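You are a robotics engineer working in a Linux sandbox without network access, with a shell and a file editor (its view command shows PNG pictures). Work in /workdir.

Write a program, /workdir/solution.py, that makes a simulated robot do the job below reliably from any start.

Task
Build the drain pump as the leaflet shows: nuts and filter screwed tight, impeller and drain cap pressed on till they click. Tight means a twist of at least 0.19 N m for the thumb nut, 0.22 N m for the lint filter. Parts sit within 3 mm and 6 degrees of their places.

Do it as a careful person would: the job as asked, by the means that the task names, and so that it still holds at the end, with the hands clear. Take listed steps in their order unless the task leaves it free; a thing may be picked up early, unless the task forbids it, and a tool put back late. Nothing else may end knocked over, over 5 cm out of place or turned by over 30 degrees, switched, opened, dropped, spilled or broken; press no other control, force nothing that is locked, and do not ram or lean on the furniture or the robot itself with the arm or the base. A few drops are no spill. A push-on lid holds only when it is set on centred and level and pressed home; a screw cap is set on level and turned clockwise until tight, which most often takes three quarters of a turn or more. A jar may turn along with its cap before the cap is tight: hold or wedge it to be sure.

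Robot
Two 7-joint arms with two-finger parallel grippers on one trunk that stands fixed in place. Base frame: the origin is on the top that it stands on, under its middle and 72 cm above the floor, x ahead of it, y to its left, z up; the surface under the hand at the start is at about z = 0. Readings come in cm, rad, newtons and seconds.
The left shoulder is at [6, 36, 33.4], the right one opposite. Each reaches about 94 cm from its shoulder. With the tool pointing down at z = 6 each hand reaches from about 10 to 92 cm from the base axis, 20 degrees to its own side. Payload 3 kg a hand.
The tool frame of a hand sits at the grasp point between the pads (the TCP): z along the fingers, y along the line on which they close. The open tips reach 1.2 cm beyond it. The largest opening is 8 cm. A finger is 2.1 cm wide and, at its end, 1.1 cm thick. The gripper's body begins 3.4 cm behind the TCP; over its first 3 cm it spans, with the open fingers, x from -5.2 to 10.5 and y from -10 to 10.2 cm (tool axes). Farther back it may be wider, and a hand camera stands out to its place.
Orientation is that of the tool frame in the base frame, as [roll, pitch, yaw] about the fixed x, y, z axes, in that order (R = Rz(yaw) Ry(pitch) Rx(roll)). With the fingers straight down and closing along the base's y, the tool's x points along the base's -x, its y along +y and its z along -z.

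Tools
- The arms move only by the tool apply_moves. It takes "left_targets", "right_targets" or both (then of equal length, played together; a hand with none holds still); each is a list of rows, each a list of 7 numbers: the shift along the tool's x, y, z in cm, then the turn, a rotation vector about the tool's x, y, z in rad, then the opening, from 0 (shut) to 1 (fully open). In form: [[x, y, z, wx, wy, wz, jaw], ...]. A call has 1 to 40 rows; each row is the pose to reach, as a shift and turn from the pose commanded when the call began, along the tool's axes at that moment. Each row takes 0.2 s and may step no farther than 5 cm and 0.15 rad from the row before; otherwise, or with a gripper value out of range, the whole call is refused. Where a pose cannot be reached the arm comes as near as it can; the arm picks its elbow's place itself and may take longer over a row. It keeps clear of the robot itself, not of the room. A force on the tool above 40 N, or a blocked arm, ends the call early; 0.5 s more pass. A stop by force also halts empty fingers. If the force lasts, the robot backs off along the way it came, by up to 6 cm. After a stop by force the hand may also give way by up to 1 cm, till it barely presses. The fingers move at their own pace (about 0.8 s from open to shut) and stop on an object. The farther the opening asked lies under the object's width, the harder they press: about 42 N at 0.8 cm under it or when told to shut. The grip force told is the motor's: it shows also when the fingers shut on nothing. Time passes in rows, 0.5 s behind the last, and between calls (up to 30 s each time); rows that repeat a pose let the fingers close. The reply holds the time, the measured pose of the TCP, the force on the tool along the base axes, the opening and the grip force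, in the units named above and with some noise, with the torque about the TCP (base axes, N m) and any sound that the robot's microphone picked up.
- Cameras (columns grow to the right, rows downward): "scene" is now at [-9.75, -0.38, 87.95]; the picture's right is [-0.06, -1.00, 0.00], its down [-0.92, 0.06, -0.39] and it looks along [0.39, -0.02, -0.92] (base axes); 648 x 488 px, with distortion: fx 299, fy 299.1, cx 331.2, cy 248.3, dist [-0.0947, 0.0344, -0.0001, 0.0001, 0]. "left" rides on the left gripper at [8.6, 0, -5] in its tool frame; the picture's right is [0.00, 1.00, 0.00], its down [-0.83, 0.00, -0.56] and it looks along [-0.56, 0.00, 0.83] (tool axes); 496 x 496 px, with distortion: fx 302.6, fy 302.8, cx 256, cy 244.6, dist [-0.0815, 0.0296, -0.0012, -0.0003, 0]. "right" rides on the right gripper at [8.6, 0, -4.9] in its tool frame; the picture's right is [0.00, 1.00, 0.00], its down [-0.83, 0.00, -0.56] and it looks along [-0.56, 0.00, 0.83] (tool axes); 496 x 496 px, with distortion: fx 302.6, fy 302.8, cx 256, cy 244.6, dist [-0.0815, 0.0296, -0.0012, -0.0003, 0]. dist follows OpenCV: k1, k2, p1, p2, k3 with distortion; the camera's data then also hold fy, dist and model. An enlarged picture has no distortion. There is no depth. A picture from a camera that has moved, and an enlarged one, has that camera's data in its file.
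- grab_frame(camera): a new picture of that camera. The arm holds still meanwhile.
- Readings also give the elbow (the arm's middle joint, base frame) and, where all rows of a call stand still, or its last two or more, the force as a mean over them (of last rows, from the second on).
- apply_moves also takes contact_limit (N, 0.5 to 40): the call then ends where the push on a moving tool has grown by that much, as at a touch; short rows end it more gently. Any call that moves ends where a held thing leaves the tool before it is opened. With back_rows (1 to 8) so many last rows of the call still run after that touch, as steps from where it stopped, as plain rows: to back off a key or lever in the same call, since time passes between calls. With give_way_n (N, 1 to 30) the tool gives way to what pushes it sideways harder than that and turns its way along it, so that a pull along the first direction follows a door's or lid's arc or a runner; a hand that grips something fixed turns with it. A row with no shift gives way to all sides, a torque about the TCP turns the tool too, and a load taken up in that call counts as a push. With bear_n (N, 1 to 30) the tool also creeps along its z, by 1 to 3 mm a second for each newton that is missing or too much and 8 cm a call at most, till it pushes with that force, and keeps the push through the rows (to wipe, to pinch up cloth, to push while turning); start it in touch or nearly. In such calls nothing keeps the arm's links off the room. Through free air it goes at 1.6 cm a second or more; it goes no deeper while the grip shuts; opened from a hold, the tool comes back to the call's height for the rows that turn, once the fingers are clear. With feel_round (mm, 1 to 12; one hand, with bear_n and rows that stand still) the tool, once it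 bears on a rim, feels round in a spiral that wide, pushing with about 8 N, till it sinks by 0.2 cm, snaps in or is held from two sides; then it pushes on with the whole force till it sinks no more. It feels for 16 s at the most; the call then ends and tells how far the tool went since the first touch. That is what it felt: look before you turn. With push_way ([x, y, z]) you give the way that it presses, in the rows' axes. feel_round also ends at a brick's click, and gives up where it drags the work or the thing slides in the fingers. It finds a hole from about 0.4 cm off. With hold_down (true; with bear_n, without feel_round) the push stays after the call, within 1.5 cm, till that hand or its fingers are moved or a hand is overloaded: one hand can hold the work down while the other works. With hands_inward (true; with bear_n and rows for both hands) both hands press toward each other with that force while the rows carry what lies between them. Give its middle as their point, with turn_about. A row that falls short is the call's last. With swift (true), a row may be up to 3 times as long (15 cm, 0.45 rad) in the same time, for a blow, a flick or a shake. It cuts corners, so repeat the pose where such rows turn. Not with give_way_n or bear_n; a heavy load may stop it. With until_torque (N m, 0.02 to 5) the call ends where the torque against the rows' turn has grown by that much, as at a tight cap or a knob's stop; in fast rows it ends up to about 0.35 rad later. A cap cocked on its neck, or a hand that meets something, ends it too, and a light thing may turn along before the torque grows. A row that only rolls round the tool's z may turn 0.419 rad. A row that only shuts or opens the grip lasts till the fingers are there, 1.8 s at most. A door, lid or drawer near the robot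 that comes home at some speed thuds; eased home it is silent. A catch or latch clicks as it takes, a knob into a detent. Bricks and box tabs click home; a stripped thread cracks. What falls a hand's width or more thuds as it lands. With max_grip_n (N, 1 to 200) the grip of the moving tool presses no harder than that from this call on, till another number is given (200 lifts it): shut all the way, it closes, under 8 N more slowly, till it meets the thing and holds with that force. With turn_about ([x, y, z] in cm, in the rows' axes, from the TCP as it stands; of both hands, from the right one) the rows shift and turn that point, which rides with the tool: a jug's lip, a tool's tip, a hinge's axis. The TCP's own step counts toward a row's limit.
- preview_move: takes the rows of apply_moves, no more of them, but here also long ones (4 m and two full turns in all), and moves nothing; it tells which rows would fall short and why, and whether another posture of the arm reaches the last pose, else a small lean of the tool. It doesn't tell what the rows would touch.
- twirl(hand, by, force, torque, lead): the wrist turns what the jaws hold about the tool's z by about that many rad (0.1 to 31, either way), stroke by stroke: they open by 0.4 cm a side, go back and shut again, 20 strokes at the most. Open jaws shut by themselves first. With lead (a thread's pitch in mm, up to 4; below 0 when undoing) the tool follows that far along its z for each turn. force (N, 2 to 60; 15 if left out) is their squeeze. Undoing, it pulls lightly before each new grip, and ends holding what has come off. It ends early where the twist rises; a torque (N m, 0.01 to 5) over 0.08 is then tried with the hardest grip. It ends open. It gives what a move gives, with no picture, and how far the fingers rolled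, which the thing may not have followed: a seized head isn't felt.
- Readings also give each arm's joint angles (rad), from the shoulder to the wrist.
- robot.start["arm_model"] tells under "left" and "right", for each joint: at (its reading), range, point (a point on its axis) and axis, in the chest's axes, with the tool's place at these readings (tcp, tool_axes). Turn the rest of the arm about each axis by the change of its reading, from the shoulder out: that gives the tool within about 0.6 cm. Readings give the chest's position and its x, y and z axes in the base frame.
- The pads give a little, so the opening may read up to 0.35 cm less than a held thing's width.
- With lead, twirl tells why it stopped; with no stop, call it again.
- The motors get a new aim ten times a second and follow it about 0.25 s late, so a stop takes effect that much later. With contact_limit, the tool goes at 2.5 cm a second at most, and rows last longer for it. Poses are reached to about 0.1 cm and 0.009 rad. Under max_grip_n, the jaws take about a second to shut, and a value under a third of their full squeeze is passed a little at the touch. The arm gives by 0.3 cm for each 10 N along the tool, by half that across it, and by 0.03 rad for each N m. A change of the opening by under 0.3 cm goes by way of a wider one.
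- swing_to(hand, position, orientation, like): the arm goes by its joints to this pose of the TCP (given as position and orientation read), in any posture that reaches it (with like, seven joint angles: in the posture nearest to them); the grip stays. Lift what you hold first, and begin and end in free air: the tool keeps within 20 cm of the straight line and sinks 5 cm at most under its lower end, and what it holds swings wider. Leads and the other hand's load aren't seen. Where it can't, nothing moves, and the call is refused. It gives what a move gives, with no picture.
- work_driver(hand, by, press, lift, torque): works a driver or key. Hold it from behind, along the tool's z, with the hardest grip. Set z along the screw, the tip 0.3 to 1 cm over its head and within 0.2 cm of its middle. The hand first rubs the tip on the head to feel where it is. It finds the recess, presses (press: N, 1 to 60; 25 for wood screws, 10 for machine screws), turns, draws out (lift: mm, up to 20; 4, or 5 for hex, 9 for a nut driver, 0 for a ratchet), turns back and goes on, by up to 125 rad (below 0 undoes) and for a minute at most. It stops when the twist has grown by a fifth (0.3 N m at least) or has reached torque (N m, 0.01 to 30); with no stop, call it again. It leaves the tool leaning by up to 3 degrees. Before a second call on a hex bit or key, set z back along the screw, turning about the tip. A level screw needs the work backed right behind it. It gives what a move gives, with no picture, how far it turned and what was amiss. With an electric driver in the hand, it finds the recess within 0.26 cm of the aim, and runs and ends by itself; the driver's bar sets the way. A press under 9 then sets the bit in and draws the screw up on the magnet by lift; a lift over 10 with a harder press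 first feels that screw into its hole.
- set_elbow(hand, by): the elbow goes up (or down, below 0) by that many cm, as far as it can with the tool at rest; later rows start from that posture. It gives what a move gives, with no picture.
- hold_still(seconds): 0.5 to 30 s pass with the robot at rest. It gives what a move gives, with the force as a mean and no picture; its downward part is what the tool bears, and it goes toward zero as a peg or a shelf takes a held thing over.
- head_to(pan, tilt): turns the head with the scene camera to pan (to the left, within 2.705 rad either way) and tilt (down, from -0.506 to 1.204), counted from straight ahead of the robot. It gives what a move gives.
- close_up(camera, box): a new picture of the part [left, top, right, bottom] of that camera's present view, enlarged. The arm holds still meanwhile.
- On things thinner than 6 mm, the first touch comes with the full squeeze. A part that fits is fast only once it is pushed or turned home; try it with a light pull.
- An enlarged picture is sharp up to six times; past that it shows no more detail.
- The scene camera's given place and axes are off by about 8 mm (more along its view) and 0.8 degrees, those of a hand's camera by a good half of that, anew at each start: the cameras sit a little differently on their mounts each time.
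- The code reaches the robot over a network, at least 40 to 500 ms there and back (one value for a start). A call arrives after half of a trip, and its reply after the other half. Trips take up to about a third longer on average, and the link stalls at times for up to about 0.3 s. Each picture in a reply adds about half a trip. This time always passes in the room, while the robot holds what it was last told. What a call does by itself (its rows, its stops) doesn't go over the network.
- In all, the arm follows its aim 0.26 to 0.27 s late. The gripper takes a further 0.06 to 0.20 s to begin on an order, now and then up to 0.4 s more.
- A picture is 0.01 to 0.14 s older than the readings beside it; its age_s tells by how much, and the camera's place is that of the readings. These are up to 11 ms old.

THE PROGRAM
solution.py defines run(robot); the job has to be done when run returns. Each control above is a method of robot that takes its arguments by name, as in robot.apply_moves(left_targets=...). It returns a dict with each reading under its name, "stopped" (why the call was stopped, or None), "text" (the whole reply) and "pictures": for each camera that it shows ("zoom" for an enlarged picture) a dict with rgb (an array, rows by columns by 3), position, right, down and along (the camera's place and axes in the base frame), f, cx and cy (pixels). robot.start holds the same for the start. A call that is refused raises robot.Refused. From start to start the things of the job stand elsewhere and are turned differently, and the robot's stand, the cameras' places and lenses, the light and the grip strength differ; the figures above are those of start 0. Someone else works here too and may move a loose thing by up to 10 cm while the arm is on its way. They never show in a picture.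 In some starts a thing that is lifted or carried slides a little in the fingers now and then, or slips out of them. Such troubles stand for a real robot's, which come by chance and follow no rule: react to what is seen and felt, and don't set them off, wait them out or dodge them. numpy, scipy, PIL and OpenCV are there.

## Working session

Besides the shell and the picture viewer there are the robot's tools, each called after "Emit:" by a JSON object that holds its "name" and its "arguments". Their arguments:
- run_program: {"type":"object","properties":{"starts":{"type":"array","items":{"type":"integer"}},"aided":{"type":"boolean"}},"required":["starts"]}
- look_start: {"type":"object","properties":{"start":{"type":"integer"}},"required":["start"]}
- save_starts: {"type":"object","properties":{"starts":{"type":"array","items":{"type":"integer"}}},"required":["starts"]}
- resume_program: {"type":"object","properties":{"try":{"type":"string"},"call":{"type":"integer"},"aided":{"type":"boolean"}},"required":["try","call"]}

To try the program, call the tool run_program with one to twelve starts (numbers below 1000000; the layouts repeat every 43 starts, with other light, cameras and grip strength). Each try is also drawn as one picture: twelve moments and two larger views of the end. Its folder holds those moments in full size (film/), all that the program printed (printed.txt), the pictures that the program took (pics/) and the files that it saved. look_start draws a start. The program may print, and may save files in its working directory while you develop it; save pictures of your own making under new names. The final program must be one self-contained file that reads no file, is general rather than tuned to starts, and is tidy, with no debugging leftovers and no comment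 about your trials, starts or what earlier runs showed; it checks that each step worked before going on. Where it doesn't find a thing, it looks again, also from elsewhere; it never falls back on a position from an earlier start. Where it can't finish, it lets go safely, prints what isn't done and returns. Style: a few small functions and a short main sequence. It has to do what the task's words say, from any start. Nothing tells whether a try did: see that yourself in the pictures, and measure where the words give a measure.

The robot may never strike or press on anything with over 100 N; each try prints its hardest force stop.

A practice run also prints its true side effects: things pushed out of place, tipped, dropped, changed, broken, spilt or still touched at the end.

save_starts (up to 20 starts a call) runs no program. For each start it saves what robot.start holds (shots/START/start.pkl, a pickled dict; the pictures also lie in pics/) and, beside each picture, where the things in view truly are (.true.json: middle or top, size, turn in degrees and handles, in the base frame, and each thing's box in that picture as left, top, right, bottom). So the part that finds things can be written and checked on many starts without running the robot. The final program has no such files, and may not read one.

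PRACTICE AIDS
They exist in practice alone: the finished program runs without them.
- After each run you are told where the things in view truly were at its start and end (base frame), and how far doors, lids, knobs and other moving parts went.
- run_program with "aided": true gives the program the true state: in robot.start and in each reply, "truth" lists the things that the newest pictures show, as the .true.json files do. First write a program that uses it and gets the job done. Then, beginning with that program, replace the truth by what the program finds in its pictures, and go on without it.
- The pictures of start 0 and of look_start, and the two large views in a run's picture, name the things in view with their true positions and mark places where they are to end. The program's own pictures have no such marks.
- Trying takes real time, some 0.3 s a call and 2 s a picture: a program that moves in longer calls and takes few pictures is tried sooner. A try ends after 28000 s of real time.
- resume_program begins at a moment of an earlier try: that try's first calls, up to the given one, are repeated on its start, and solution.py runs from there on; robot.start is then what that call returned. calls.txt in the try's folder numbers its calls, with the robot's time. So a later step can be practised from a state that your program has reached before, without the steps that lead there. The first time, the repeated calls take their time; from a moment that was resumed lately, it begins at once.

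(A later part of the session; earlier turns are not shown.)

```bash
cd /workdir && cat src/a_base.py src/b_shapes.py src/c_arm.py
```

```text
"""Builds the drain pump as its leaflet shows.  Lengths are in cm, poses are 4 x 4 matrices."""
from contextlib import contextmanager
from copy import copy
from dataclasses import dataclass
from itertools import product

import cv2
import numpy as np
from scipy import ndimage, optimize
from scipy.spatial.transform import Rotation

UP = np.array([0., 0., 1.])
PITCHES = (-28, 48)           # how far the hand can lean while its fingertips are at the table
NUT_TWIST, FILTER_TWIST = .26, .3         # N m, safely over the 0.19 and 0.22 that count as tight


class Trouble(Exception):
    """A step did not work out."""


class Missing(Exception):
    """A part cannot be found at all."""


# ---------------------------------------------------------------- poses

def pose(position=(0, 0, 0), rotvec=(0, 0, 0)):
    matrix = np.eye(4)
    matrix[:3, :3] = Rotation.from_rotvec(np.array(rotvec, float)).as_matrix()
    matrix[:3, 3] = position
    return matrix


def shift(x=0., y=0., z=0.):
    return pose((x, y, z))


def spin(degrees):
    return pose(rotvec=(0, 0, np.radians(degrees)))


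def tip(degrees):
    return pose(rotvec=(0, np.radians(degrees), 0))


def hand_down(yaw, pitch=0):
    """Fingers down, the camera's side toward yaw; a positive pitch raises the camera."""
    return spin(yaw) @ pose(rotvec=(np.pi, 0, 0)) @ tip(pitch)


def inv(matrix):
    return np.linalg.inv(matrix)


def carry(matrix, points):
    return points @ np.swapaxes(matrix[..., :3, :3], -1, -2) + matrix[..., None, :3, 3]


def rotvec(matrix):
    return Rotation.from_matrix(matrix[..., :3, :3]).as_rotvec()


def norm(vectors):
    return np.linalg.norm(vectors, axis=-1)


def unit(vectors):
    return vectors / (norm(vectors)[..., None] + 1e-12)


def angle(a, b):
    return np.degrees(np.arccos(np.clip(unit(np.asarray(a)) @ unit(np.asarray(b)), -1, 1)))


def heading(vector):
    return np.degrees(np.arctan2(vector[1], vector[0]))


# ---------------------------------------------------------------- shapes

class Body:
    """What all solids have: a place, a box around them, and points on their skin."""

    def moved(self, matrix):
        body = copy(self)
        body.place, body.skin = matrix @ self.place, carry(matrix, self.skin)
        return body

    def crossing(self, points, eye):
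        """The rays from the points to the eye, and where they enter and leave the box."""
        local = carry(inv(self.place), np.vstack([points, eye]))
        start, way = local[:-1], unit(local[-1] - local[:-1]) + 1e-9
        ends = (self.low + .015 - start) / way, (self.high - .015 - start) / way
        return start, way, np.minimum(*ends).max(1).clip(.05), np.maximum(*ends).min(1).clip(None, norm(eye - points))


class Turned(Body):
    """A body of revolution, given by its closed outline of (radius, height) corners."""
    GRAIN = .01

    def __init__(self, outline, place=np.eye(4), smooth=()):
        self.outline, self.place = np.array(outline, float), place
        (radius, top), foot = self.outline.max(0), self.outline[:, 1].min()
        self.low, self.high = np.array([-radius, -radius, foot]), np.array([radius, radius, top])
        self.corner = np.array([0, foot]) - 3 * self.GRAIN
        cells = np.round((self.outline - self.corner) / self.GRAIN).astype(np.int32)
        section = cv2.fillPoly(np.zeros(cells.max(0)[::-1] + 4, np.uint8), [cells], 1)
        section[:, :3] = section[:, 3:4]
        self.section = cv2.erode(section, np.ones((5, 5))) > 0
        self.sides = list(zip(self.outline, np.roll(self.outline, -1, 0)))
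        rims = [(index, self.circle(*corner)) for index, corner in enumerate(self.outline) if corner[0] > 0]
        self.rims = np.vstack([rim for _, rim in rims])
        corners = np.concatenate([[index] * len(rim) for index, rim in rims])
        normals = (np.roll(self.outline, -1, 0) - self.outline)[:, ::-1] * (1, -1)
        self.faces = normals[[corners - 1, corners]]
        self.sharp = ~np.isin(corners, smooth)
        self.skin = carry(place, np.vstack([self.circle(*corner)[:, 0] for a, b in self.sides
                                            for corner in np.linspace(a, b, int(norm(b - a) / .3) + 2)]))

    @staticmethod
    def circle(radius, height):
        around = np.linspace(0, 2 * np.pi, int(12 + 16 * radius), endpoint=False)
        cos, sin, flat = np.cos(around), np.sin(around), 0 * around
        return np.stack([np.c_[radius * cos, radius * sin, flat + height], np.c_[-sin, cos, flat]], 1)

    def edges(self, eye):
        """Points and directions of the rims, and of the flanks as seen from the eye."""
        x, y, z = carry(inv(self.place), eye[None])[0]
        sight = (x, y, z) - self.rims[:, 0]
        facing = (self.faces * np.c_[(sight[:, :2] * unit(self.rims[:, 0, :2])).sum(1), sight[:, 2]]).sum(2)
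        found = [self.rims[self.sharp | (facing.prod(0) < 0)]]
        for (r0, z0), (r1, z1) in self.sides:
            if z1 - z0 > .25 and r0 > 0:
                grazing = (r0 + (r1 - r0) * (z - z0) / (z1 - z0)) / (np.hypot(x, y) + 1e-6)
                for side in (1, -1) if abs(grazing) < 1 else ():
                    around = np.arctan2(y, x) + side * np.arccos(grazing)
                    ends = [(r * np.cos(around), r * np.sin(around), h) for r, h in ((r0, z0), (r1, z1))]
                    found.append(line(*np.array(ends)))
        return placed(self.place, np.vstack(found))

    def hides(self, points, eye):
        start, way, enter, leave = self.crossing(points, eye)
        hit = leave > enter
        along = enter[hit, None] + (leave - enter)[hit, None] * np.linspace(0, 1, 26) ** 1.5
        x, y, z = start[hit].T[..., None] + way[hit].T[..., None] * along
        hit[hit] = lookup(self.section, (z - self.corner[1]) / self.GRAIN, (np.hypot(x, y) - self.corner[0]) / self.GRAIN).any(1)
        return hit


class Block(Body):
    """A box between two corners."""

    def __init__(self, low, high, place=np.eye(4), step=.3):
        self.low, self.high, self.place = np.minimum(low, high), np.maximum(low, high), place
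        corners = np.stack(np.meshgrid(*zip(self.low, self.high)), -1).reshape(-1, 3)
        self.lines = np.vstack([line(a, b) for a in corners for b in corners if (a < b).sum() == 1 > (a > b).sum()])
        ticks = [np.linspace(a, b, int((b - a) / step) + 2) for a, b in zip(self.low, self.high)]
        grid = np.stack(np.meshgrid(*ticks), -1).reshape(-1, 3)
        self.skin = carry(place, grid[((grid == self.low) | (grid == self.high)).any(1)])

    def edges(self, eye):
        return placed(self.place, self.lines)

    def hides(self, points, eye):
        _, _, enter, leave = self.crossing(points, eye)
        return leave > enter


def line(start, end):
    count = int(min(norm(end - start) / .3, 24)) + 1
    points = start + (end - start) * ((np.arange(count) + .5) / count)[:, None]
    return np.stack([points, np.tile(unit(end - start), (count, 1))], 1)


def placed(matrix, edges):
    return np.stack([carry(matrix, edges[:, 0]), edges[:, 1] @ matrix[:3, :3].T], 1)


def lookup(table, row, column):
    return table[np.clip(row + .5, 0, len(table) - 1).astype(int), np.clip(column + .5, 0, table.shape[1] - 1).astype(int)]


def skin(shape):
    return np.vstack([body.skin for body in shape])


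def moved(shape, matrix):
    return [body.moved(matrix) for body in shape]


def ball(centre, radius):
    heights = np.linspace(-1, 1, 400)
    around, girth = 2.4 * np.arange(400), np.sqrt(1 - heights ** 2)
    return centre + radius * np.c_[girth * np.cos(around), girth * np.sin(around), heights]


def pipe(azimuth, height, radius, length):
    return Turned([(radius - .22, 2.4), (radius, 2.4), (radius, length - .5), (radius + .1, length - .5),
                   (radius, length), (radius - .22, length)], shift(z=height) @ spin(azimuth) @ tip(90), (0, 1, 2))


def washer(bore, radius, height, bevel=.08):
    return [Turned([(bore + bevel, 0), (radius - bevel, 0), (radius, bevel), (radius, height - bevel), (radius - bevel, height),
                    (bore + bevel, height), (bore, height - bevel), (bore, bevel)], smooth=range(8))]


def fingers(gap):
    return [Block((-1.02, side * gap / 2, -.6), (1.02, side * (gap / 2 + 1.45), 1.2)) for side in (1, -1)] + [
        Block((-1.05, side * (gap / 2 + .3), -3.4), (1.05, side * (gap / 2 + 2.65), -.6)) for side in (1, -1)]


def hand_points(step):
    """Points on the right hand without its fingers, in the tool frame; the left one is its mirror image."""
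    boxes = ((-3.15, -10.2, -10), (3.15, 10.2, -3.4)), ((-5.2, -1.6, -8.5), (-3, 1.6, -4.5)), ((3, -.7, -10), (8.5, .7, -7.4))
    camera = Block((-1.15, -1.15, -2.45), (1.15, 1.15, 0), shift(8.6, 0, -5) @ tip(-34), step)
    bulges = np.vstack([ball((0, 5.45, -7.95), 5.65), ball((0, -5.4, -8.25), 5.25)])[::round(step ** 2)]
    return np.vstack([bulges, skin([camera] + [Block(*corners, step=step) for corners in boxes])])


def finger_points(gap):
    return np.vstack([body.lines[:, 0] for body in fingers(gap)])


# Each shape has its z along its axis and its origin in the middle of its foot.
ROD, NIPPLE = 4.6, np.array([-3.31, -3.31, 3.35])
MOTOR = [Turned([(1.045, 3), (1.5, 3), (1.5, 5.4), (3.1, 5.4), (3.1, 6.2), (2.25, 6.2), (2.25, 6.95), (2.1, 7.1),
                 (1.85, 7.1), (1.85, 6.2), (1.16, 6.2), (1.045, 6.08)], smooth=(0, 1, 2, 3)),
         Block((-4.8, -8, 0), (7.2, 8, 1))] + [
    Turned([(0, 6.2), (.3, 6.2), (.3, 15.2), (.2, 15.32), (0, 15.32)], shift(y=y), (1,)) for y in (ROD, -ROD)]
COILS = [Block((2.8, -4.4, 1), (6.6, 4.4, 6)), Block((-2.4, -2.8, 1), (2.8, 2.8, 5.4)), Block((-.9, -5.4, 5.4), (.9, 5.4, 6.15))]
BOARD = [Block((-10.5, -31, -1), (14.5, 31, 0), step=.24)]
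RAILS = [Block((x - 3.25, y + side - .3, 0), (x + 3.25, y + side + .3, .8), step=.2)
         for x, y in ((3, 21.5), (10.4, 25)) for side in (1.1, -1.1)]
CUP = [Turned([(1.05, 0), (1.5, 0), (1.5, 1), (1.05, 1)], shift(9.1, 12.45))]
LEAFLET = [Block((0, -21, 0), (.1, 21, 28.2), shift(-9.65) @ tip(20), .24)]
ROTOR = [Turned([(0, 0), (.81, 0), (.96, .15), (.96, 3.2), (.4, 3.2), (.4, 6.88), (.3, 6.98), (0, 6.98)])]
BEARING = [Turned([(.55, 0), (.89, 0), (.99, .1), (.99, .6), (1.4, .6), (1.4, 1.6), (.44, 1.6), (.44, .13)])]
SEAL = [Turned([(.53, 0), (1.02, 0), (1.1, .08), (1.1, .83), (1.02, .91), (.53, .91), (.445, .83), (.445, .08)])]
IMPELLER = [Turned([(.5, 0), (1.9, 0), (1.9, .2), (.85, .25), (.85, 1.6), (.6, 1.9), (0, 1.9), (0, 1.5), (.4, 1.5), (.4, .1)],
                   smooth=(3, 4, 8))] + [Block((.85, -.1, .2), (1.87, .1, 1.3), spin(a)) for a in (0, 90, 180, 270)]
RINGS = RED_RING, GREEN_RING = washer(2.33, 2.9, .4), washer(2.45, 2.9, .4)
HOUSING = [Turned([(2.3, 0), (2.9, 0), (2.9, 7.5), (2.25, 7.5), (2.25, 7.97), (2.1, 8.12), (2.1, 7.1), (2.3, 7.1)], smooth=(4, 7)),
           pipe(132, 4.03, 1.45, 5.66), pipe(9.6, 2.38, 1.05, 5.25),
           Turned([(0, -1.4), (.48, -1.4), (.48, -.25), (.7, -.25), (.7, 0), (.48, 0), (.48, .9), (.38, 1), (0, 1)],
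                  pose(NIPPLE), (1,))] + [
    body for side in (1, -1) for body in (Block((-1, side * 2.7, 6.7), (1, side * 5.6, 7.48)),
                                          Turned([(.38, 7.49), (.39, 7.5)], shift(y=side * ROD), (1,)))]
NUT = [Turned([(.34, 0), (.74, 0), (.74, 1.2), (1.21, 1.2), (1.21, 2.4), (.34, 2.4)])]
FILTER = [Turned([(0, 0), (1.85, 0), (1.85, 3.69), (2.9, 3.69), (2.9, 4.6), (2.75, 4.75), (0, 4.75)]),
          Block((-2.18, -.62, 4.75), (2.18, .62, 7.19))]
CAP = [Turned([(.53, 0), (.89, 0), (.89, 1.7), (.72, 2), (0, 2), (0, 1.5), (.5, 1.5)], smooth=(2, 6))]
HAND, HAND_OUTLINE = hand_points(.9), hand_points(2.6)


# ---------------------------------------------------------------- arms

class Arm:
    """One arm: its readings, its kinematics and its moves."""

    def __init__(self, robot, side):
        self.robot, self.side = robot, side
        model = robot.start["arm_model"][side]
        chest = np.array(robot.start["chest position"])
        self.rest, self.limits = np.array(model["at"]), np.array(model["range"])
        self.pivots, self.axes = np.array(model["point"]) + chest, unit(np.array(model["axis"]))
        self.screws = np.zeros((7, 4, 4))
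        self.screws[:, :3, :3] = np.cross(np.eye(3), self.axes[:, None])
        self.screws[:, :3, 3] = np.cross(self.pivots, self.axes)
        self.rest_tool = pose(model["tcp"] + chest, rotvec(np.array(model["tool_axes"]).T))
        self.outward = 1 if side == "left" else -1
        self.opening, self.clicked = 8., False
        self.shunned = []         # tool poses that it has tried in vain
        self.read(robot.start)

    def read(self, reply):
        self.tool = pose(reply[self.side + "_position"])
        self.tool[:3, :3] = Rotation.from_euler("xyz", reply[self.side + "_orientation"]).as_matrix()
        self.joints = np.array(reply[self.side + "_joint angles"])
        self.gap, self.push = reply[self.side + "_finger_gap"], reply[self.side + "_force"][2]
        heard = str(reply.get("heard"))
        self.clicked = (self.clicked or "snap" in heard) and "pop" not in heard
        return reply

    def chain(self, joints):
        """Tool poses, pivots and axes for an array of postures."""
        frame, frames = np.eye(4), []
        for screw, turn in zip(self.screws, (joints - self.rest).T[..., None, None]):
            frame = frame @ (np.eye(4) + np.sin(turn) * screw + (1 - np.cos(turn)) * (screw @ screw))
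            frames.append(frame)
        frames = np.stack(frames, 1)
        axes = frames[..., :3, :3] @ self.axes[..., None]
        return frame @ self.rest_tool, carry(frames, self.pivots[:, None])[:, :, 0], axes[..., 0]

    def links(self):
        """Points along the middle of the arm, from its foot to its tool."""
        corners = np.vstack([self.pivots[0] * (1, 1, 0), self.chain(self.joints[None])[1][0], self.tool[:3, 3]])
        return np.vstack(np.linspace(corners[:-1], corners[1:], 8))

    def bulk(self, joints, hand, load):
        """For each posture, points on the skin of the hand and its load, and points inside forearm and wrist."""
        tools, pivots, axes = self.chain(joints)
        elbow, wrist, aside = pivots[:, 3], pivots[:, 5], -8.2 * self.outward * axes[:, 5]
        links = [np.linspace(elbow, wrist, 7, axis=1), np.linspace(wrist + aside, (elbow + wrist + aside) / 2, 3, axis=1),
                 carry(tools, np.array([[0, 0, -15], [0, 0, -21]]))]
        return carry(tools, np.vstack([hand * [1, -self.outward, 1], load])), np.concatenate(links, 1)

    def solve(self, tools, like=None, swivel=0.):
        """Postures for an array of tool poses, elbow up or like some given ones, and which the arm can take."""
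        joints = np.zeros((len(tools), 7)) + ([0, .2, swivel, 2, 0, 1.1, -.8] if like is None else like)
        if like is None:
            away = tools[:, :3, 3] - 20 * tools[:, :3, 2] - self.pivots[0]
            joints[:, 0] = np.arctan2(away[:, 1], away[:, 0]) * self.axes[0, 2] - swivel
            joints[:, 6] += (rotvec(tools @ inv(self.chain(joints)[0])) * self.chain(joints)[2][:, 6]).sum(1)
        wanted, stiffness = joints.copy(), np.array([0, 0, 8, 0, 4, 0, 0])
        for ease in np.r_[[1.] * 10, .1, .01, .001, .001]:
            now, pivots, axes = self.chain(joints)
            error = np.c_[tools[:, :3, 3] - now[:, :3, 3], 30 * rotvec(tools @ inv(now))]
            slope = np.concatenate([np.cross(axes, now[:, None, :3, 3] - pivots), 30 * axes], 2)
            pull = slope @ error[..., None] + (ease * stiffness * (wanted - joints))[..., None]
            step = np.linalg.solve(slope @ slope.transpose(0, 2, 1) + np.diag(1 + ease * stiffness), pull)[..., 0]
            joints += np.clip(step, -.4, .4)
        low, high = self.limits.T + np.outer([1, -1], [.08, .08, .08, .55, .08, .08, .25] if like is None else [0, 0, 0, .3, 0, 0, 0])
        high[3] = self.limits[3, 1] - .05
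        if like is None:
            joints[:, 6] = (joints[:, 6] - low[6]) % (2 * np.pi) + low[6]
        return joints, ((joints > low) & (joints < high)).all(1) & (norm(error) < .3)

    def swing(self, joints, tool=None):
        """Goes by the joints, in pieces that are short enough to keep to the planned way."""
        postures = np.linspace(self.joints, joints, int(abs(joints - self.joints)[:4].max()) + 2)[1:]
        goals = self.chain(postures)[0]
        for goal, posture in zip(goals if tool is None else [*goals[:-1], tool], postures):
            reply = self.read(self.robot.swing_to(hand=self.side, position=goal[:3, 3].tolist(), like=posture.tolist(),
                                                  orientation=Rotation.from_matrix(goal[:3, :3]).as_euler("xyz").tolist()))
            if reply["stopped"]:
                break
        return reply

    def go(self, tool, step=3., hold=0, opening=None, **options):
        """A straight move of the tool, from where it is measured to be."""
        self.opening = self.opening if opening is None else min(opening, 8)
        way = inv(self.tool) @ tool
        way = np.r_[way[:3, 3], rotvec(way)]
        count = int(max(norm(way[:3]) / step, norm(way[3:]) / .12)) + 1
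        parts = np.minimum(np.arange(1, count + hold + 1) / count, 1)[:40]
        return self.play(np.outer(parts, way).tolist(), **options)

    def play(self, rows, **options):
        return self.read(self.robot.apply_moves(**{self.side + "_targets": [[*row, self.opening / 8] for row in rows]}, **options))

    def bear(self, force, rows=3, **options):
        """Presses straight down with a force."""
        return self.play([[0] * 6] * rows, bear_n=force, push_way=(-self.tool[2, :3]).tolist(), **options)

    def roll(self, turn, step, **options):
        """Turns the tool about its own axis, clockwise as seen from the wrist."""
        turns = np.linspace(0, turn, int(abs(turn) / step) + 2)[1:41]
        return self.play([[0] * 5 + [float(part)] for part in turns], **options)

    def roll_left(self):
        """How far the wrist can still turn clockwise."""
        sense = np.sign(self.axes[6] @ self.rest_tool[:3, 2])
        return ((self.limits[6] - self.joints[6]) * sense).max() - .3

    def ease(self):
        """Takes back most of a push, without pulling at what the fingers hold."""
        if self.push > 4:
            self.go(shift(z=.02 * self.push) @ self.tool)

    def lifted(self, rise):
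        """The tool's pose higher up; where the arm is folded tight, farther out as well."""
        return raised(self.tool, self.tool[2, 3] + rise, .6 * (self.joints[3] > 2.82))
```

```bash
cd /workdir && cat src/d_room.py src/e_sight.py src/f_parts.py
```

```text
# ---------------------------------------------------------------- keeping clear

HEIGHTS = np.arange(0, 46, 1.5)       # at which the hand may cross the table
PARKED = np.array([-2.36, -.08, 0, 2.54, 0, .67, 0])      # pointing back, which turns the shoulder's bulges away from the work

# Upright capsules (x, y outward, from z, to z, radius): the mast, an arm's own foot, and the other arm when it is parked.
TRUNK = ((0, 0, 0, 16, 4.5), (-6, 0, 0, 99, 4.5), (6, 36, 0, 13, 10.1), (6, 36, 0, 33, 8),
         (6, -36, 0, 13, 10.5), (6, -36, 0, 70, 8.3), (11.7, -41.7, 33, 33, 8.3), (.3, -30.3, 33, 33, 8.3))


class Room:
    """A height map of everything that an arm must not touch."""
    CELL, CORNER, SIZE = .25, np.array([-20, -100]), (440, 800)

    def __init__(self, clouds, wall):
        self.heights = np.zeros(self.SIZE, np.float32)
        self.heights[int((wall - self.CORNER[0]) / self.CELL):] = 99
        points = np.vstack(clouds)
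        cells = np.clip((points[:, :2] - self.CORNER) / self.CELL + .5, 0, np.subtract(self.SIZE, 1)).astype(int)
        np.maximum.at(self.heights, tuple(cells.T), points[:, 2])
        self.widened = {}

    def above(self, points, margin):
        """How far the points are over whatever stands within the margin of them."""
        if margin not in self.widened:
            size = 2 * round(margin / self.CELL) + 1
            kernel = cv2.getStructuringElement(cv2.MORPH_ELLIPSE if margin < 6 else cv2.MORPH_RECT, (size, size))
            self.widened[margin] = cv2.dilate(self.heights, kernel)
        cells = (points[..., :2] - self.CORNER) / self.CELL
        return points[..., 2] - lookup(self.widened[margin], cells[..., 0], cells[..., 1])

    def headroom(self, arm, joints, margin, load):
        """For each posture, how far the hand, its load and the links are over the map."""
        hand, links = arm.bulk(joints, HAND, load)
        return np.minimum(self.above(hand, margin).min(1), self.above(links, 5).min(1) - 6)


def apart(arm, joints, load):
    """For each posture, how far the arm and its load stay from the mast, from its own foot and from the parked arm."""
    hand, links = arm.bulk(joints, HAND_OUTLINE, load[::5])
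    gaps = []
    for x, y, low, high, radius in TRUNK:
        for points, girth in (hand, 0), (links, 6):
            axis = points.clip((x, y * arm.outward, low), (x, y * arm.outward, high))
            gaps.append(norm(points - axis).min(1) - radius - girth)
    return np.min(gaps, 0)


def raised(tool, height, slant):
    """A pose higher up than another, on a line that slants away from the nearer shoulder."""
    rise, wrist = max(0, height - tool[2, 3]), tool[:2, 3] - 12 * tool[:2, 2]
    return shift(*unit(wrist - (6, 36 * np.sign(wrist[1]))) * slant * rise, rise) @ tool


def ladder(arm, room, tool, joints, load):
    """The slant and the posture for each of the heights that a straight move up from a pose can reach."""
    rungs = [(0, joints)] * int((HEIGHTS <= tool[2, 3]).sum())
    start, first = len(rungs), joints[None]
    for slant in 0, .4, .9, -.4:
        if len(rungs) < len(HEIGHTS):
            postures, fine = arm.solve(np.array([raised(tool, height, slant) for height in HEIGHTS[start:]]), joints)
            fine &= postures[:, 3] < max(2.95, joints[3] + .02)
            fine &= room.headroom(arm, postures, .25, load) > min(0, room.headroom(arm, first, .25, load)[0] - .5)
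            fine &= apart(arm, postures, load) > min(0, apart(arm, first, load)[0] - .2)
            rungs += [(slant, posture) for posture in postures[len(rungs) - start:fine.cumprod().sum()]]
    return rungs


def drawn_in(joints):
    """A posture with the hand high up and near the shoulder, on the side to which another posture reaches."""
    return np.array([np.clip(joints[0] + joints[2], -1.6, .8), -.52, 0, 2.46, 0, 1.2, joints[6]])


def route(arm, room, tool, joints, load, lowest):
    """The lowest way to a pose: straight up, through some postures across, and straight down."""
    def clear(up, down, vias, margin, air):
        corners = np.array([ups[up][1], *vias, downs[down][1]])
        way = np.vstack(np.linspace(corners[:-1], corners[1:], 30))
        return room.headroom(arm, way, margin, load).min() > air and apart(arm, way, load).min() > near

    ups, downs = ladder(arm, room, arm.tool, arm.joints, load), ladder(arm, room, tool, joints, load)
    near = min(2, apart(arm, np.array([arm.joints, joints, ups[-1][1], downs[-1][1]]), load).min() - .3)
    levels = sorted({(min(level, len(ups) - 1), min(level, len(downs) - 1))
                     for level in range(np.searchsorted(HEIGHTS, lowest), len(HEIGHTS), 2)})
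    leave, arrive = drawn_in(arm.joints), drawn_in(joints)
    for vias in [], [arrive], [leave], [leave, arrive]:
        if any(clear(*level, vias, 1., .7) for level in levels[::-3]):
            for (margin, air), (up, down) in product(((2., 2.5), (1., .7)), levels):
                if clear(up, down, vias, margin, air):
                    slant, posture = downs[down]
                    return raised(arm.tool, HEIGHTS[up], ups[up][0]), [*vias, posture], raised(tool, HEIGHTS[down], slant)

# ---------------------------------------------------------------- seeing

class Camera:
    """A camera, with the error of its mount as far as that is known."""

    def __init__(self, robot, name, arm=None):
        self.robot, self.name, self.arm, self.error = robot, name, arm, np.eye(4)
        self.lens = robot.start["pictures"][name]
        self.mount = inv(arm.tool) @ picture_pose(self.lens) if arm else picture_pose(self.lens)

    def aim(self, pan):
        """Turns the head down at the table."""
        self.robot.head_to(pan=pan, tilt=1.166)
        self.mount = picture_pose(self.robot.grab_frame(camera=self.name)["pictures"][self.name])

    def look(self, point, radius):
        """An enlarged picture of what lies within the radius of a point."""
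        lens, size = self.lens, np.array(self.lens["rgb"].shape[1::-1])
        local = carry(inv(self.arm.tool @ self.mount if self.arm else self.mount), np.array([point]))[0]
        ray = local[:2] / local[2]
        middle = ray * (1 + lens["dist"][0] * min(ray @ ray, 1)) * lens["f"] + (lens["cx"], lens["cy"])
        half = size / 2 * np.clip(2 * radius * lens["f"] / local[2] / size.min(), 1 / 6, 1)
        middle = np.clip(middle, half, size - half)
        reply = self.robot.close_up(camera=self.name, box=np.r_[middle - half, middle + half].astype(int).tolist())
        return View(reply["pictures"]["zoom"], self)


def picture_pose(picture):
    return pose(picture["position"], rotvec(np.column_stack([picture[key] for key in ("right", "down", "along")])))


class View:
    """A picture, the place it was taken from, and the fingers that show in it."""

    def __init__(self, picture, camera):
        self.camera, self.told = camera, picture_pose(picture)
        self.f, self.middle = picture["f"], np.array([picture["cx"], picture["cy"]])
        self.rgb = cv2.GaussianBlur(picture["rgb"].astype(np.float32), (0, 0), 1.)
        self.tone = 16 * np.sqrt(self.rgb + 4)
        self.size = np.array(self.rgb.shape[1::-1])
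        self.screens = moved(fingers(camera.arm.gap), camera.arm.tool) if camera.arm else []

    @property
    def place(self):
        return self.told @ self.camera.error

    def pixels(self, points):
        local = carry(inv(self.place), points)
        return local[..., :2] / local[..., 2:] * self.f + self.middle

    def shows(self, points):
        pixels = self.pixels(points)
        return ((pixels > 3) & (pixels < self.size - 4)).all(-1)

    def colours(self, points):
        pixels = self.pixels(points)
        return np.log(lookup(self.rgb, pixels[..., 1], pixels[..., 0]) + 4)

    def ground(self, pixels, height):
        """Where the rays through some pixels meet a level plane."""
        rays = np.insert((pixels - self.middle) / self.f, 2, 1, axis=-1) @ self.place[:3, :3].T
        return self.place[:3, 3] + rays * (height - self.place[2, 3]) / rays[..., 2:]

    def outline(self, shape, place, others=()):
        """The edges of a shape that show: their points in its frame, their pixels and their normals."""
        eye = self.place[:3, 3]
        edges = np.vstack([body.edges(carry(inv(place), eye[None])[0]) for body in shape])
        points, pixels = carry(place, edges[:, 0]), self.pixels(carry(place, edges[:, 0]))
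        shown = self.shows(points)
        for body in shape:
            shown[shown] = ~body.hides(edges[shown, 0], carry(inv(place), eye[None])[0])
        for body in [*others, *self.screens]:
            shown[shown] = ~body.hides(points[shown], eye)
        along = unit(self.pixels(carry(place, edges[:, 0] + .01 * edges[:, 1])) - pixels)
        return edges[shown, 0], pixels[shown], along[shown, ::-1] * (1, -1)

    def steps(self, pixels, normals, reach):
        """How far along each normal the nearest good edge lies, and how strong it is."""
        ticks = np.arange(-np.ceil(reach) - 1, np.ceil(reach) + 1.1, .5)
        spots = pixels[:, None] + normals[:, None] * ticks[:, None]
        profile = sum(cv2.remap(self.tone, (spots + side * normals[:, None, ::-1] * (1, -1)).astype(np.float32), None,
                                cv2.INTER_LINEAR, borderMode=cv2.BORDER_REPLICATE) for side in (-2, 0, 2)) / 3
        slope = norm(profile[:, 2:] - profile[:, :-2])
        left, here, right = slope[:, :-2], slope[:, 1:-1], slope[:, 2:]
        merit = ((here > left) & (here >= right)) * np.minimum(here, 12) * np.exp(-(ticks[2:-2] / reach) ** 2)
        best = np.arange(len(pixels)), merit.argmax(1)
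        offset = ticks[2:-2][best[1]] + (left - right)[best] / np.minimum(4 * (left + right - 2 * here)[best], -1e-6)
        return np.clip(offset, -reach - 1, reach + 1), np.where(merit[best] > 0, here[best], 0)

    def grain(self, scale, low, high):
        """The edge direction in a window, as its doubled angle, at a scale of so many cells a pixel."""
        frame = np.array([[scale, 0, -low[0] * scale], [0, scale, -low[1] * scale]])
        window = cv2.warpAffine(cv2.GaussianBlur(self.tone, (0, 0), .4 / scale), frame,
                                tuple(((high - low) * scale).astype(int)), borderMode=cv2.BORDER_REPLICATE)
        slope = cv2.Sobel(window, -1, 1, 0, scale=.25) + 1j * cv2.Sobel(window, -1, 0, 1, scale=.25)
        doubled = (slope ** 2).sum(2) / ((abs(slope) ** 2).sum(2) + 30)
        return cv2.GaussianBlur(np.dstack([doubled.real, doubled.imag]).astype(np.float32), (0, 0), .8)


def match(view, shape, places, reach, others=()):
    """Slides the shape in each of some places over the picture; gives the places where it fits best first."""
    middle = skin(shape).mean(0)
    radius = norm(skin(shape) - middle).max()
    centres = carry(np.array(places), middle[None])[:, 0]
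    per_cm = view.f / carry(inv(view.place), centres)[:, 2].mean()
    scale, spots = min(1, (9 + 20 / radius) / per_cm), view.pixels(centres)
    half, slide = int(1.3 * radius * per_cm * scale), int(reach * per_cm * scale) + 1
    low = spots.min(0) - (half + slide + 1) / scale
    grain = view.grain(scale, low, spots.max(0) + (half + slide + 3) / scale)
    found = []
    for place, centre, spot in zip(places, centres, spots):
        _, pixels, normals = view.outline(shape, place, others)
        cell = np.round((spot - low) * scale).astype(int)
        cells = np.clip(np.round((pixels - low) * scale).astype(int) - cell + half, 0, 2 * half)
        pattern = np.zeros((2 * half + 1, 2 * half + 1, 2), np.float32)
        pattern[cells[:, 1], cells[:, 0]] = np.c_[normals[:, 0] ** 2 - normals[:, 1] ** 2, 2 * normals.prod(1)]
        x, y = cell - half - slide
        window = grain[y:y + 2 * (half + slide) + 1, x:x + 2 * (half + slide) + 1]
        _, score, _, best = cv2.minMaxLoc(cv2.matchTemplate(window, pattern, cv2.TM_CCORR))
        moved = view.ground(spot + (np.array(best) - slide) / scale, centre[2]) - centre
        found.append((score / (norm(pattern).sum() + 20), pose(moved) @ place))
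    return [place for _, place in sorted(found, key=lambda entry: -entry[0])]


def refine(views, shape, place, play, others=(), reach=.25, camera=None, axes=np.eye(4)):
    """Fits the shape's edges to the pictures; gives its place and the share of its edges that were seen.

    play: how far it may be off along and about the axes.  With a camera, its mount is fitted too.
    """
    play = np.r_[play, [.5, .5, .8, .012, .012, .012] if camera else []] + 1e-9
    start, error, middle = place, camera and camera.error, carry(place, skin(shape).mean(0)[None])[0]
    frame = pose(middle, rotvec(axes))

    def apply(change):
        if camera:
            camera.error = error @ pose(change[6:9], change[9:])
        return frame @ pose(change[:3], change[3:6]) @ inv(frame) @ start

    def misses(change, seen):
        trial = apply(change)
        return np.concatenate([((view.pixels(carry(trial, points)) - pixels) * normals).sum(1) / span
                               for view, points, pixels, normals, span in seen])

    change = np.zeros(len(play))
    for within in reach * np.array([1, .7, .5, .35, .25, .2]):
        place, seen, strength = apply(change), [], []
        for view in views:
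            points, pixels, normals = view.outline(shape, place, others)
            span = max(1.5, within * view.f / norm(view.place[:3, 3] - middle))
            if len(points) > 12:
                offsets, strong = view.steps(pixels, normals, span)
                seen.append((view, points, pixels + normals * offsets[:, None], normals, span))
                strength.append(np.clip((strong - 1) / 4, 0, 1))
        if not seen:
            return start, 0.
        miss, strength = misses(change, seen), np.concatenate(strength)
        slope = np.array([misses(change + 1e-4 * step, seen) - miss for step in np.eye(len(play))]).T * 1e4
        step = 0 * change
        for _ in range(6):
            weight = strength / (1 + (4 * (miss + slope @ step)) ** 2)
            normal = slope.T @ (slope * weight[:, None]) + np.diag(play ** -2)
            step = -np.linalg.solve(normal, slope.T @ (weight * miss) + change / play ** 2)
        change = change + step
    return apply(change), (strength / (1 + (2 * (miss + slope @ step)) ** 4)).sum() / (len(miss) + 5)


def calibrate(views, motor):
    """Finds the motor, and the error of the camera's mount, from pictures of it taken from several sides."""
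    camera, others = views[0].camera, moved(COILS, motor)
    rough = [match(view, MOTOR, [motor @ spin(yaw) for yaw in range(-6, 7, 2)], 3, others)[0] for view in views]
    marks = np.array([[0, 0, 7], [0, ROD, 15], [0, -ROD, 15], [7, 8, 1], [7, -8, 1], [-5, 8, 1], [-5, -8, 1]])
    aims = [view.pixels(carry(refine([view], MOTOR, place, [1, 1, 1, .02, .02, .03], moved(COILS, place), reach=.5)[0], marks))
            for view, place in zip(views, rough)]

    def misses(x):
        camera.error = pose(x[3:6], x[6:])
        place = shift(*x[:2]) @ motor @ spin(x[2])
        return np.concatenate([(view.pixels(carry(place, marks)) - aim).ravel() for view, aim in zip(views, aims)] + [
            x[3:] / [.2, .2, .3, .005, .005, .005]])

    best = optimize.least_squares(misses, np.zeros(9), loss="soft_l1").x
    misses(best)
    motor = shift(*best[:2]) @ motor @ spin(best[2])
    return refine(views, MOTOR, motor, [.3, .3, .05, .002, .002, .02], moved(COILS, motor), .3, camera)



# ---------------------------------------------------------------- the parts

WOOD, BLUE, PAPER = (180, 150, 110), (82, 93, 100), (180, 170, 150)      # in the light that the parts' colours hold for
# The tilts and turns in which the housing can lie on its side, on its pipes and ears.
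SPRAWLS = ((113, 170), (73, 50), (68, -72), (68, 88), (63, 178), (79, 174), (115, 21), (119, -21), (142, -21), (90, -132), (43, -130))


@dataclass(eq=False)
class Part:
    name: str
    shape: list
    colour: tuple
    girth: tuple              # from which height to which it is widest, and how wide
    lies: tuple               # the tilts at which it can lie on its side
    hold: np.ndarray          # the tool's pose on it when it goes in
    width: float              # the fingers' gap then
    seat: np.ndarray          # its place on the motor
    mouth: float              # how far over its seat it first meets the pump
    drop: float               # how far over its seat the hand has brought it in
    yaws: tuple               # the headings over the motor at which the hand has room
    period: int = 1           # the turn about its axis after which it is the same
    onto: list = None         # the shape of the part that guides it, if that is not the motor
    place: np.ndarray = None  # where it was last known to be
    lost: bool = True
    mounted: bool = False
    moves: int = 0            # how often it has been put down elsewhere

    def __post_init__(self):
        self.skin = skin(self.shape)
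        self.middle = np.array([0, 0, self.skin[:, 2].max() / 2])
        self.radius = norm(self.skin - self.middle).max()
        self.plain = .72 - .03 * self.radius      # the share of its edges that leaves no doubt; big parts have faint ones
        self.two_sided = self.shape in (SEAL, RED_RING, GREEN_RING)

    def centre(self, place=None):
        return carry(self.place if place is None else place, self.middle[None])[0]

    @property
    def tilt(self):
        return angle(self.place[:3, 2], UP)


def pinch(height, yaw=0, pitch=0, across=0.):
    """The tool's pose with its fingertips at a height on the part's axis."""
    return shift(z=height) @ hand_down(yaw, pitch) @ shift(-across, 0, -1.15)


def parts_in_order():
    between, around = (78, 102, 258, 282), tuple(range(0, 360, 15))
    return [
        Part("rotor", ROTOR, (50, 46, 43), (.2, 3.2, 1.92), (92,),
             pinch(6.1), .74, shift(z=2.2), 4.2, 1.55, between),
        Part("bearing", BEARING, (134, 100, 39), (.6, 1.6, 2.8), (55, 38, 90),
             pinch(1.05, 0, -10, .45), 2.8, shift(z=5.6), 3.6, 2.4, between, onto=ROTOR),
        Part("shaft seal", SEAL, (58, 91, 145), (0, .9, 2.2), (90, 38, 55),
             pinch(.42, 0, -10, .45), 2.2, shift(z=7.2), 2., 1.3, between, onto=ROTOR),
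        Part("impeller", IMPELLER, (164, 133, 52), (0, 1.3, 3.8), (90, 38, 150),
             pinch(.9, 45), 2.2, shift(z=8.1), 1.1, .7, between, 90, onto=ROTOR),
        Part("red seal", RED_RING, (159, 64, 52), (0, .4, 5.8), (),
             pinch(0, 0, -9, .45), 5.8, shift(z=6.2), 3.8, 2.88, between),
        Part("housing", HOUSING, (90, 90, 84), (4, 7.5, 5.8), (90,),
             pinch(6.2, 90), 5.8, shift(z=6.6), 2., 0, (90, 270), 360),
        *(Part(side + " nut", NUT, (74, 70, 67), (1.2, 2.4, 2.45), (70, 90),
               pinch(1.35), 2.45, shift(0, y, 14.1), 1.22, .55, around) for side, y in (("left", ROD), ("right", -ROD))),
        Part("green seal", GREEN_RING, (64, 115, 70), (0, .4, 5.8), (),
             pinch(0), 5.8, shift(z=14.1), .62, .2, between, onto=HOUSING),
        Part("filter", FILTER, (189, 180, 160), (3.7, 4.7, 5.8), (74, 132),
             pinch(5.9), 1.25, shift(z=10.83), 3.9, 1, around, 180, onto=HOUSING),
        Part("drain cap", CAP, (159, 75, 28), (0, 1.7, 1.8), (90,),
             pinch(.85, 0, 30), 1.8, shift(z=6.6) @ pose(NIPPLE), 1, .6, (25, 20, 30, 15), onto=HOUSING)]
```

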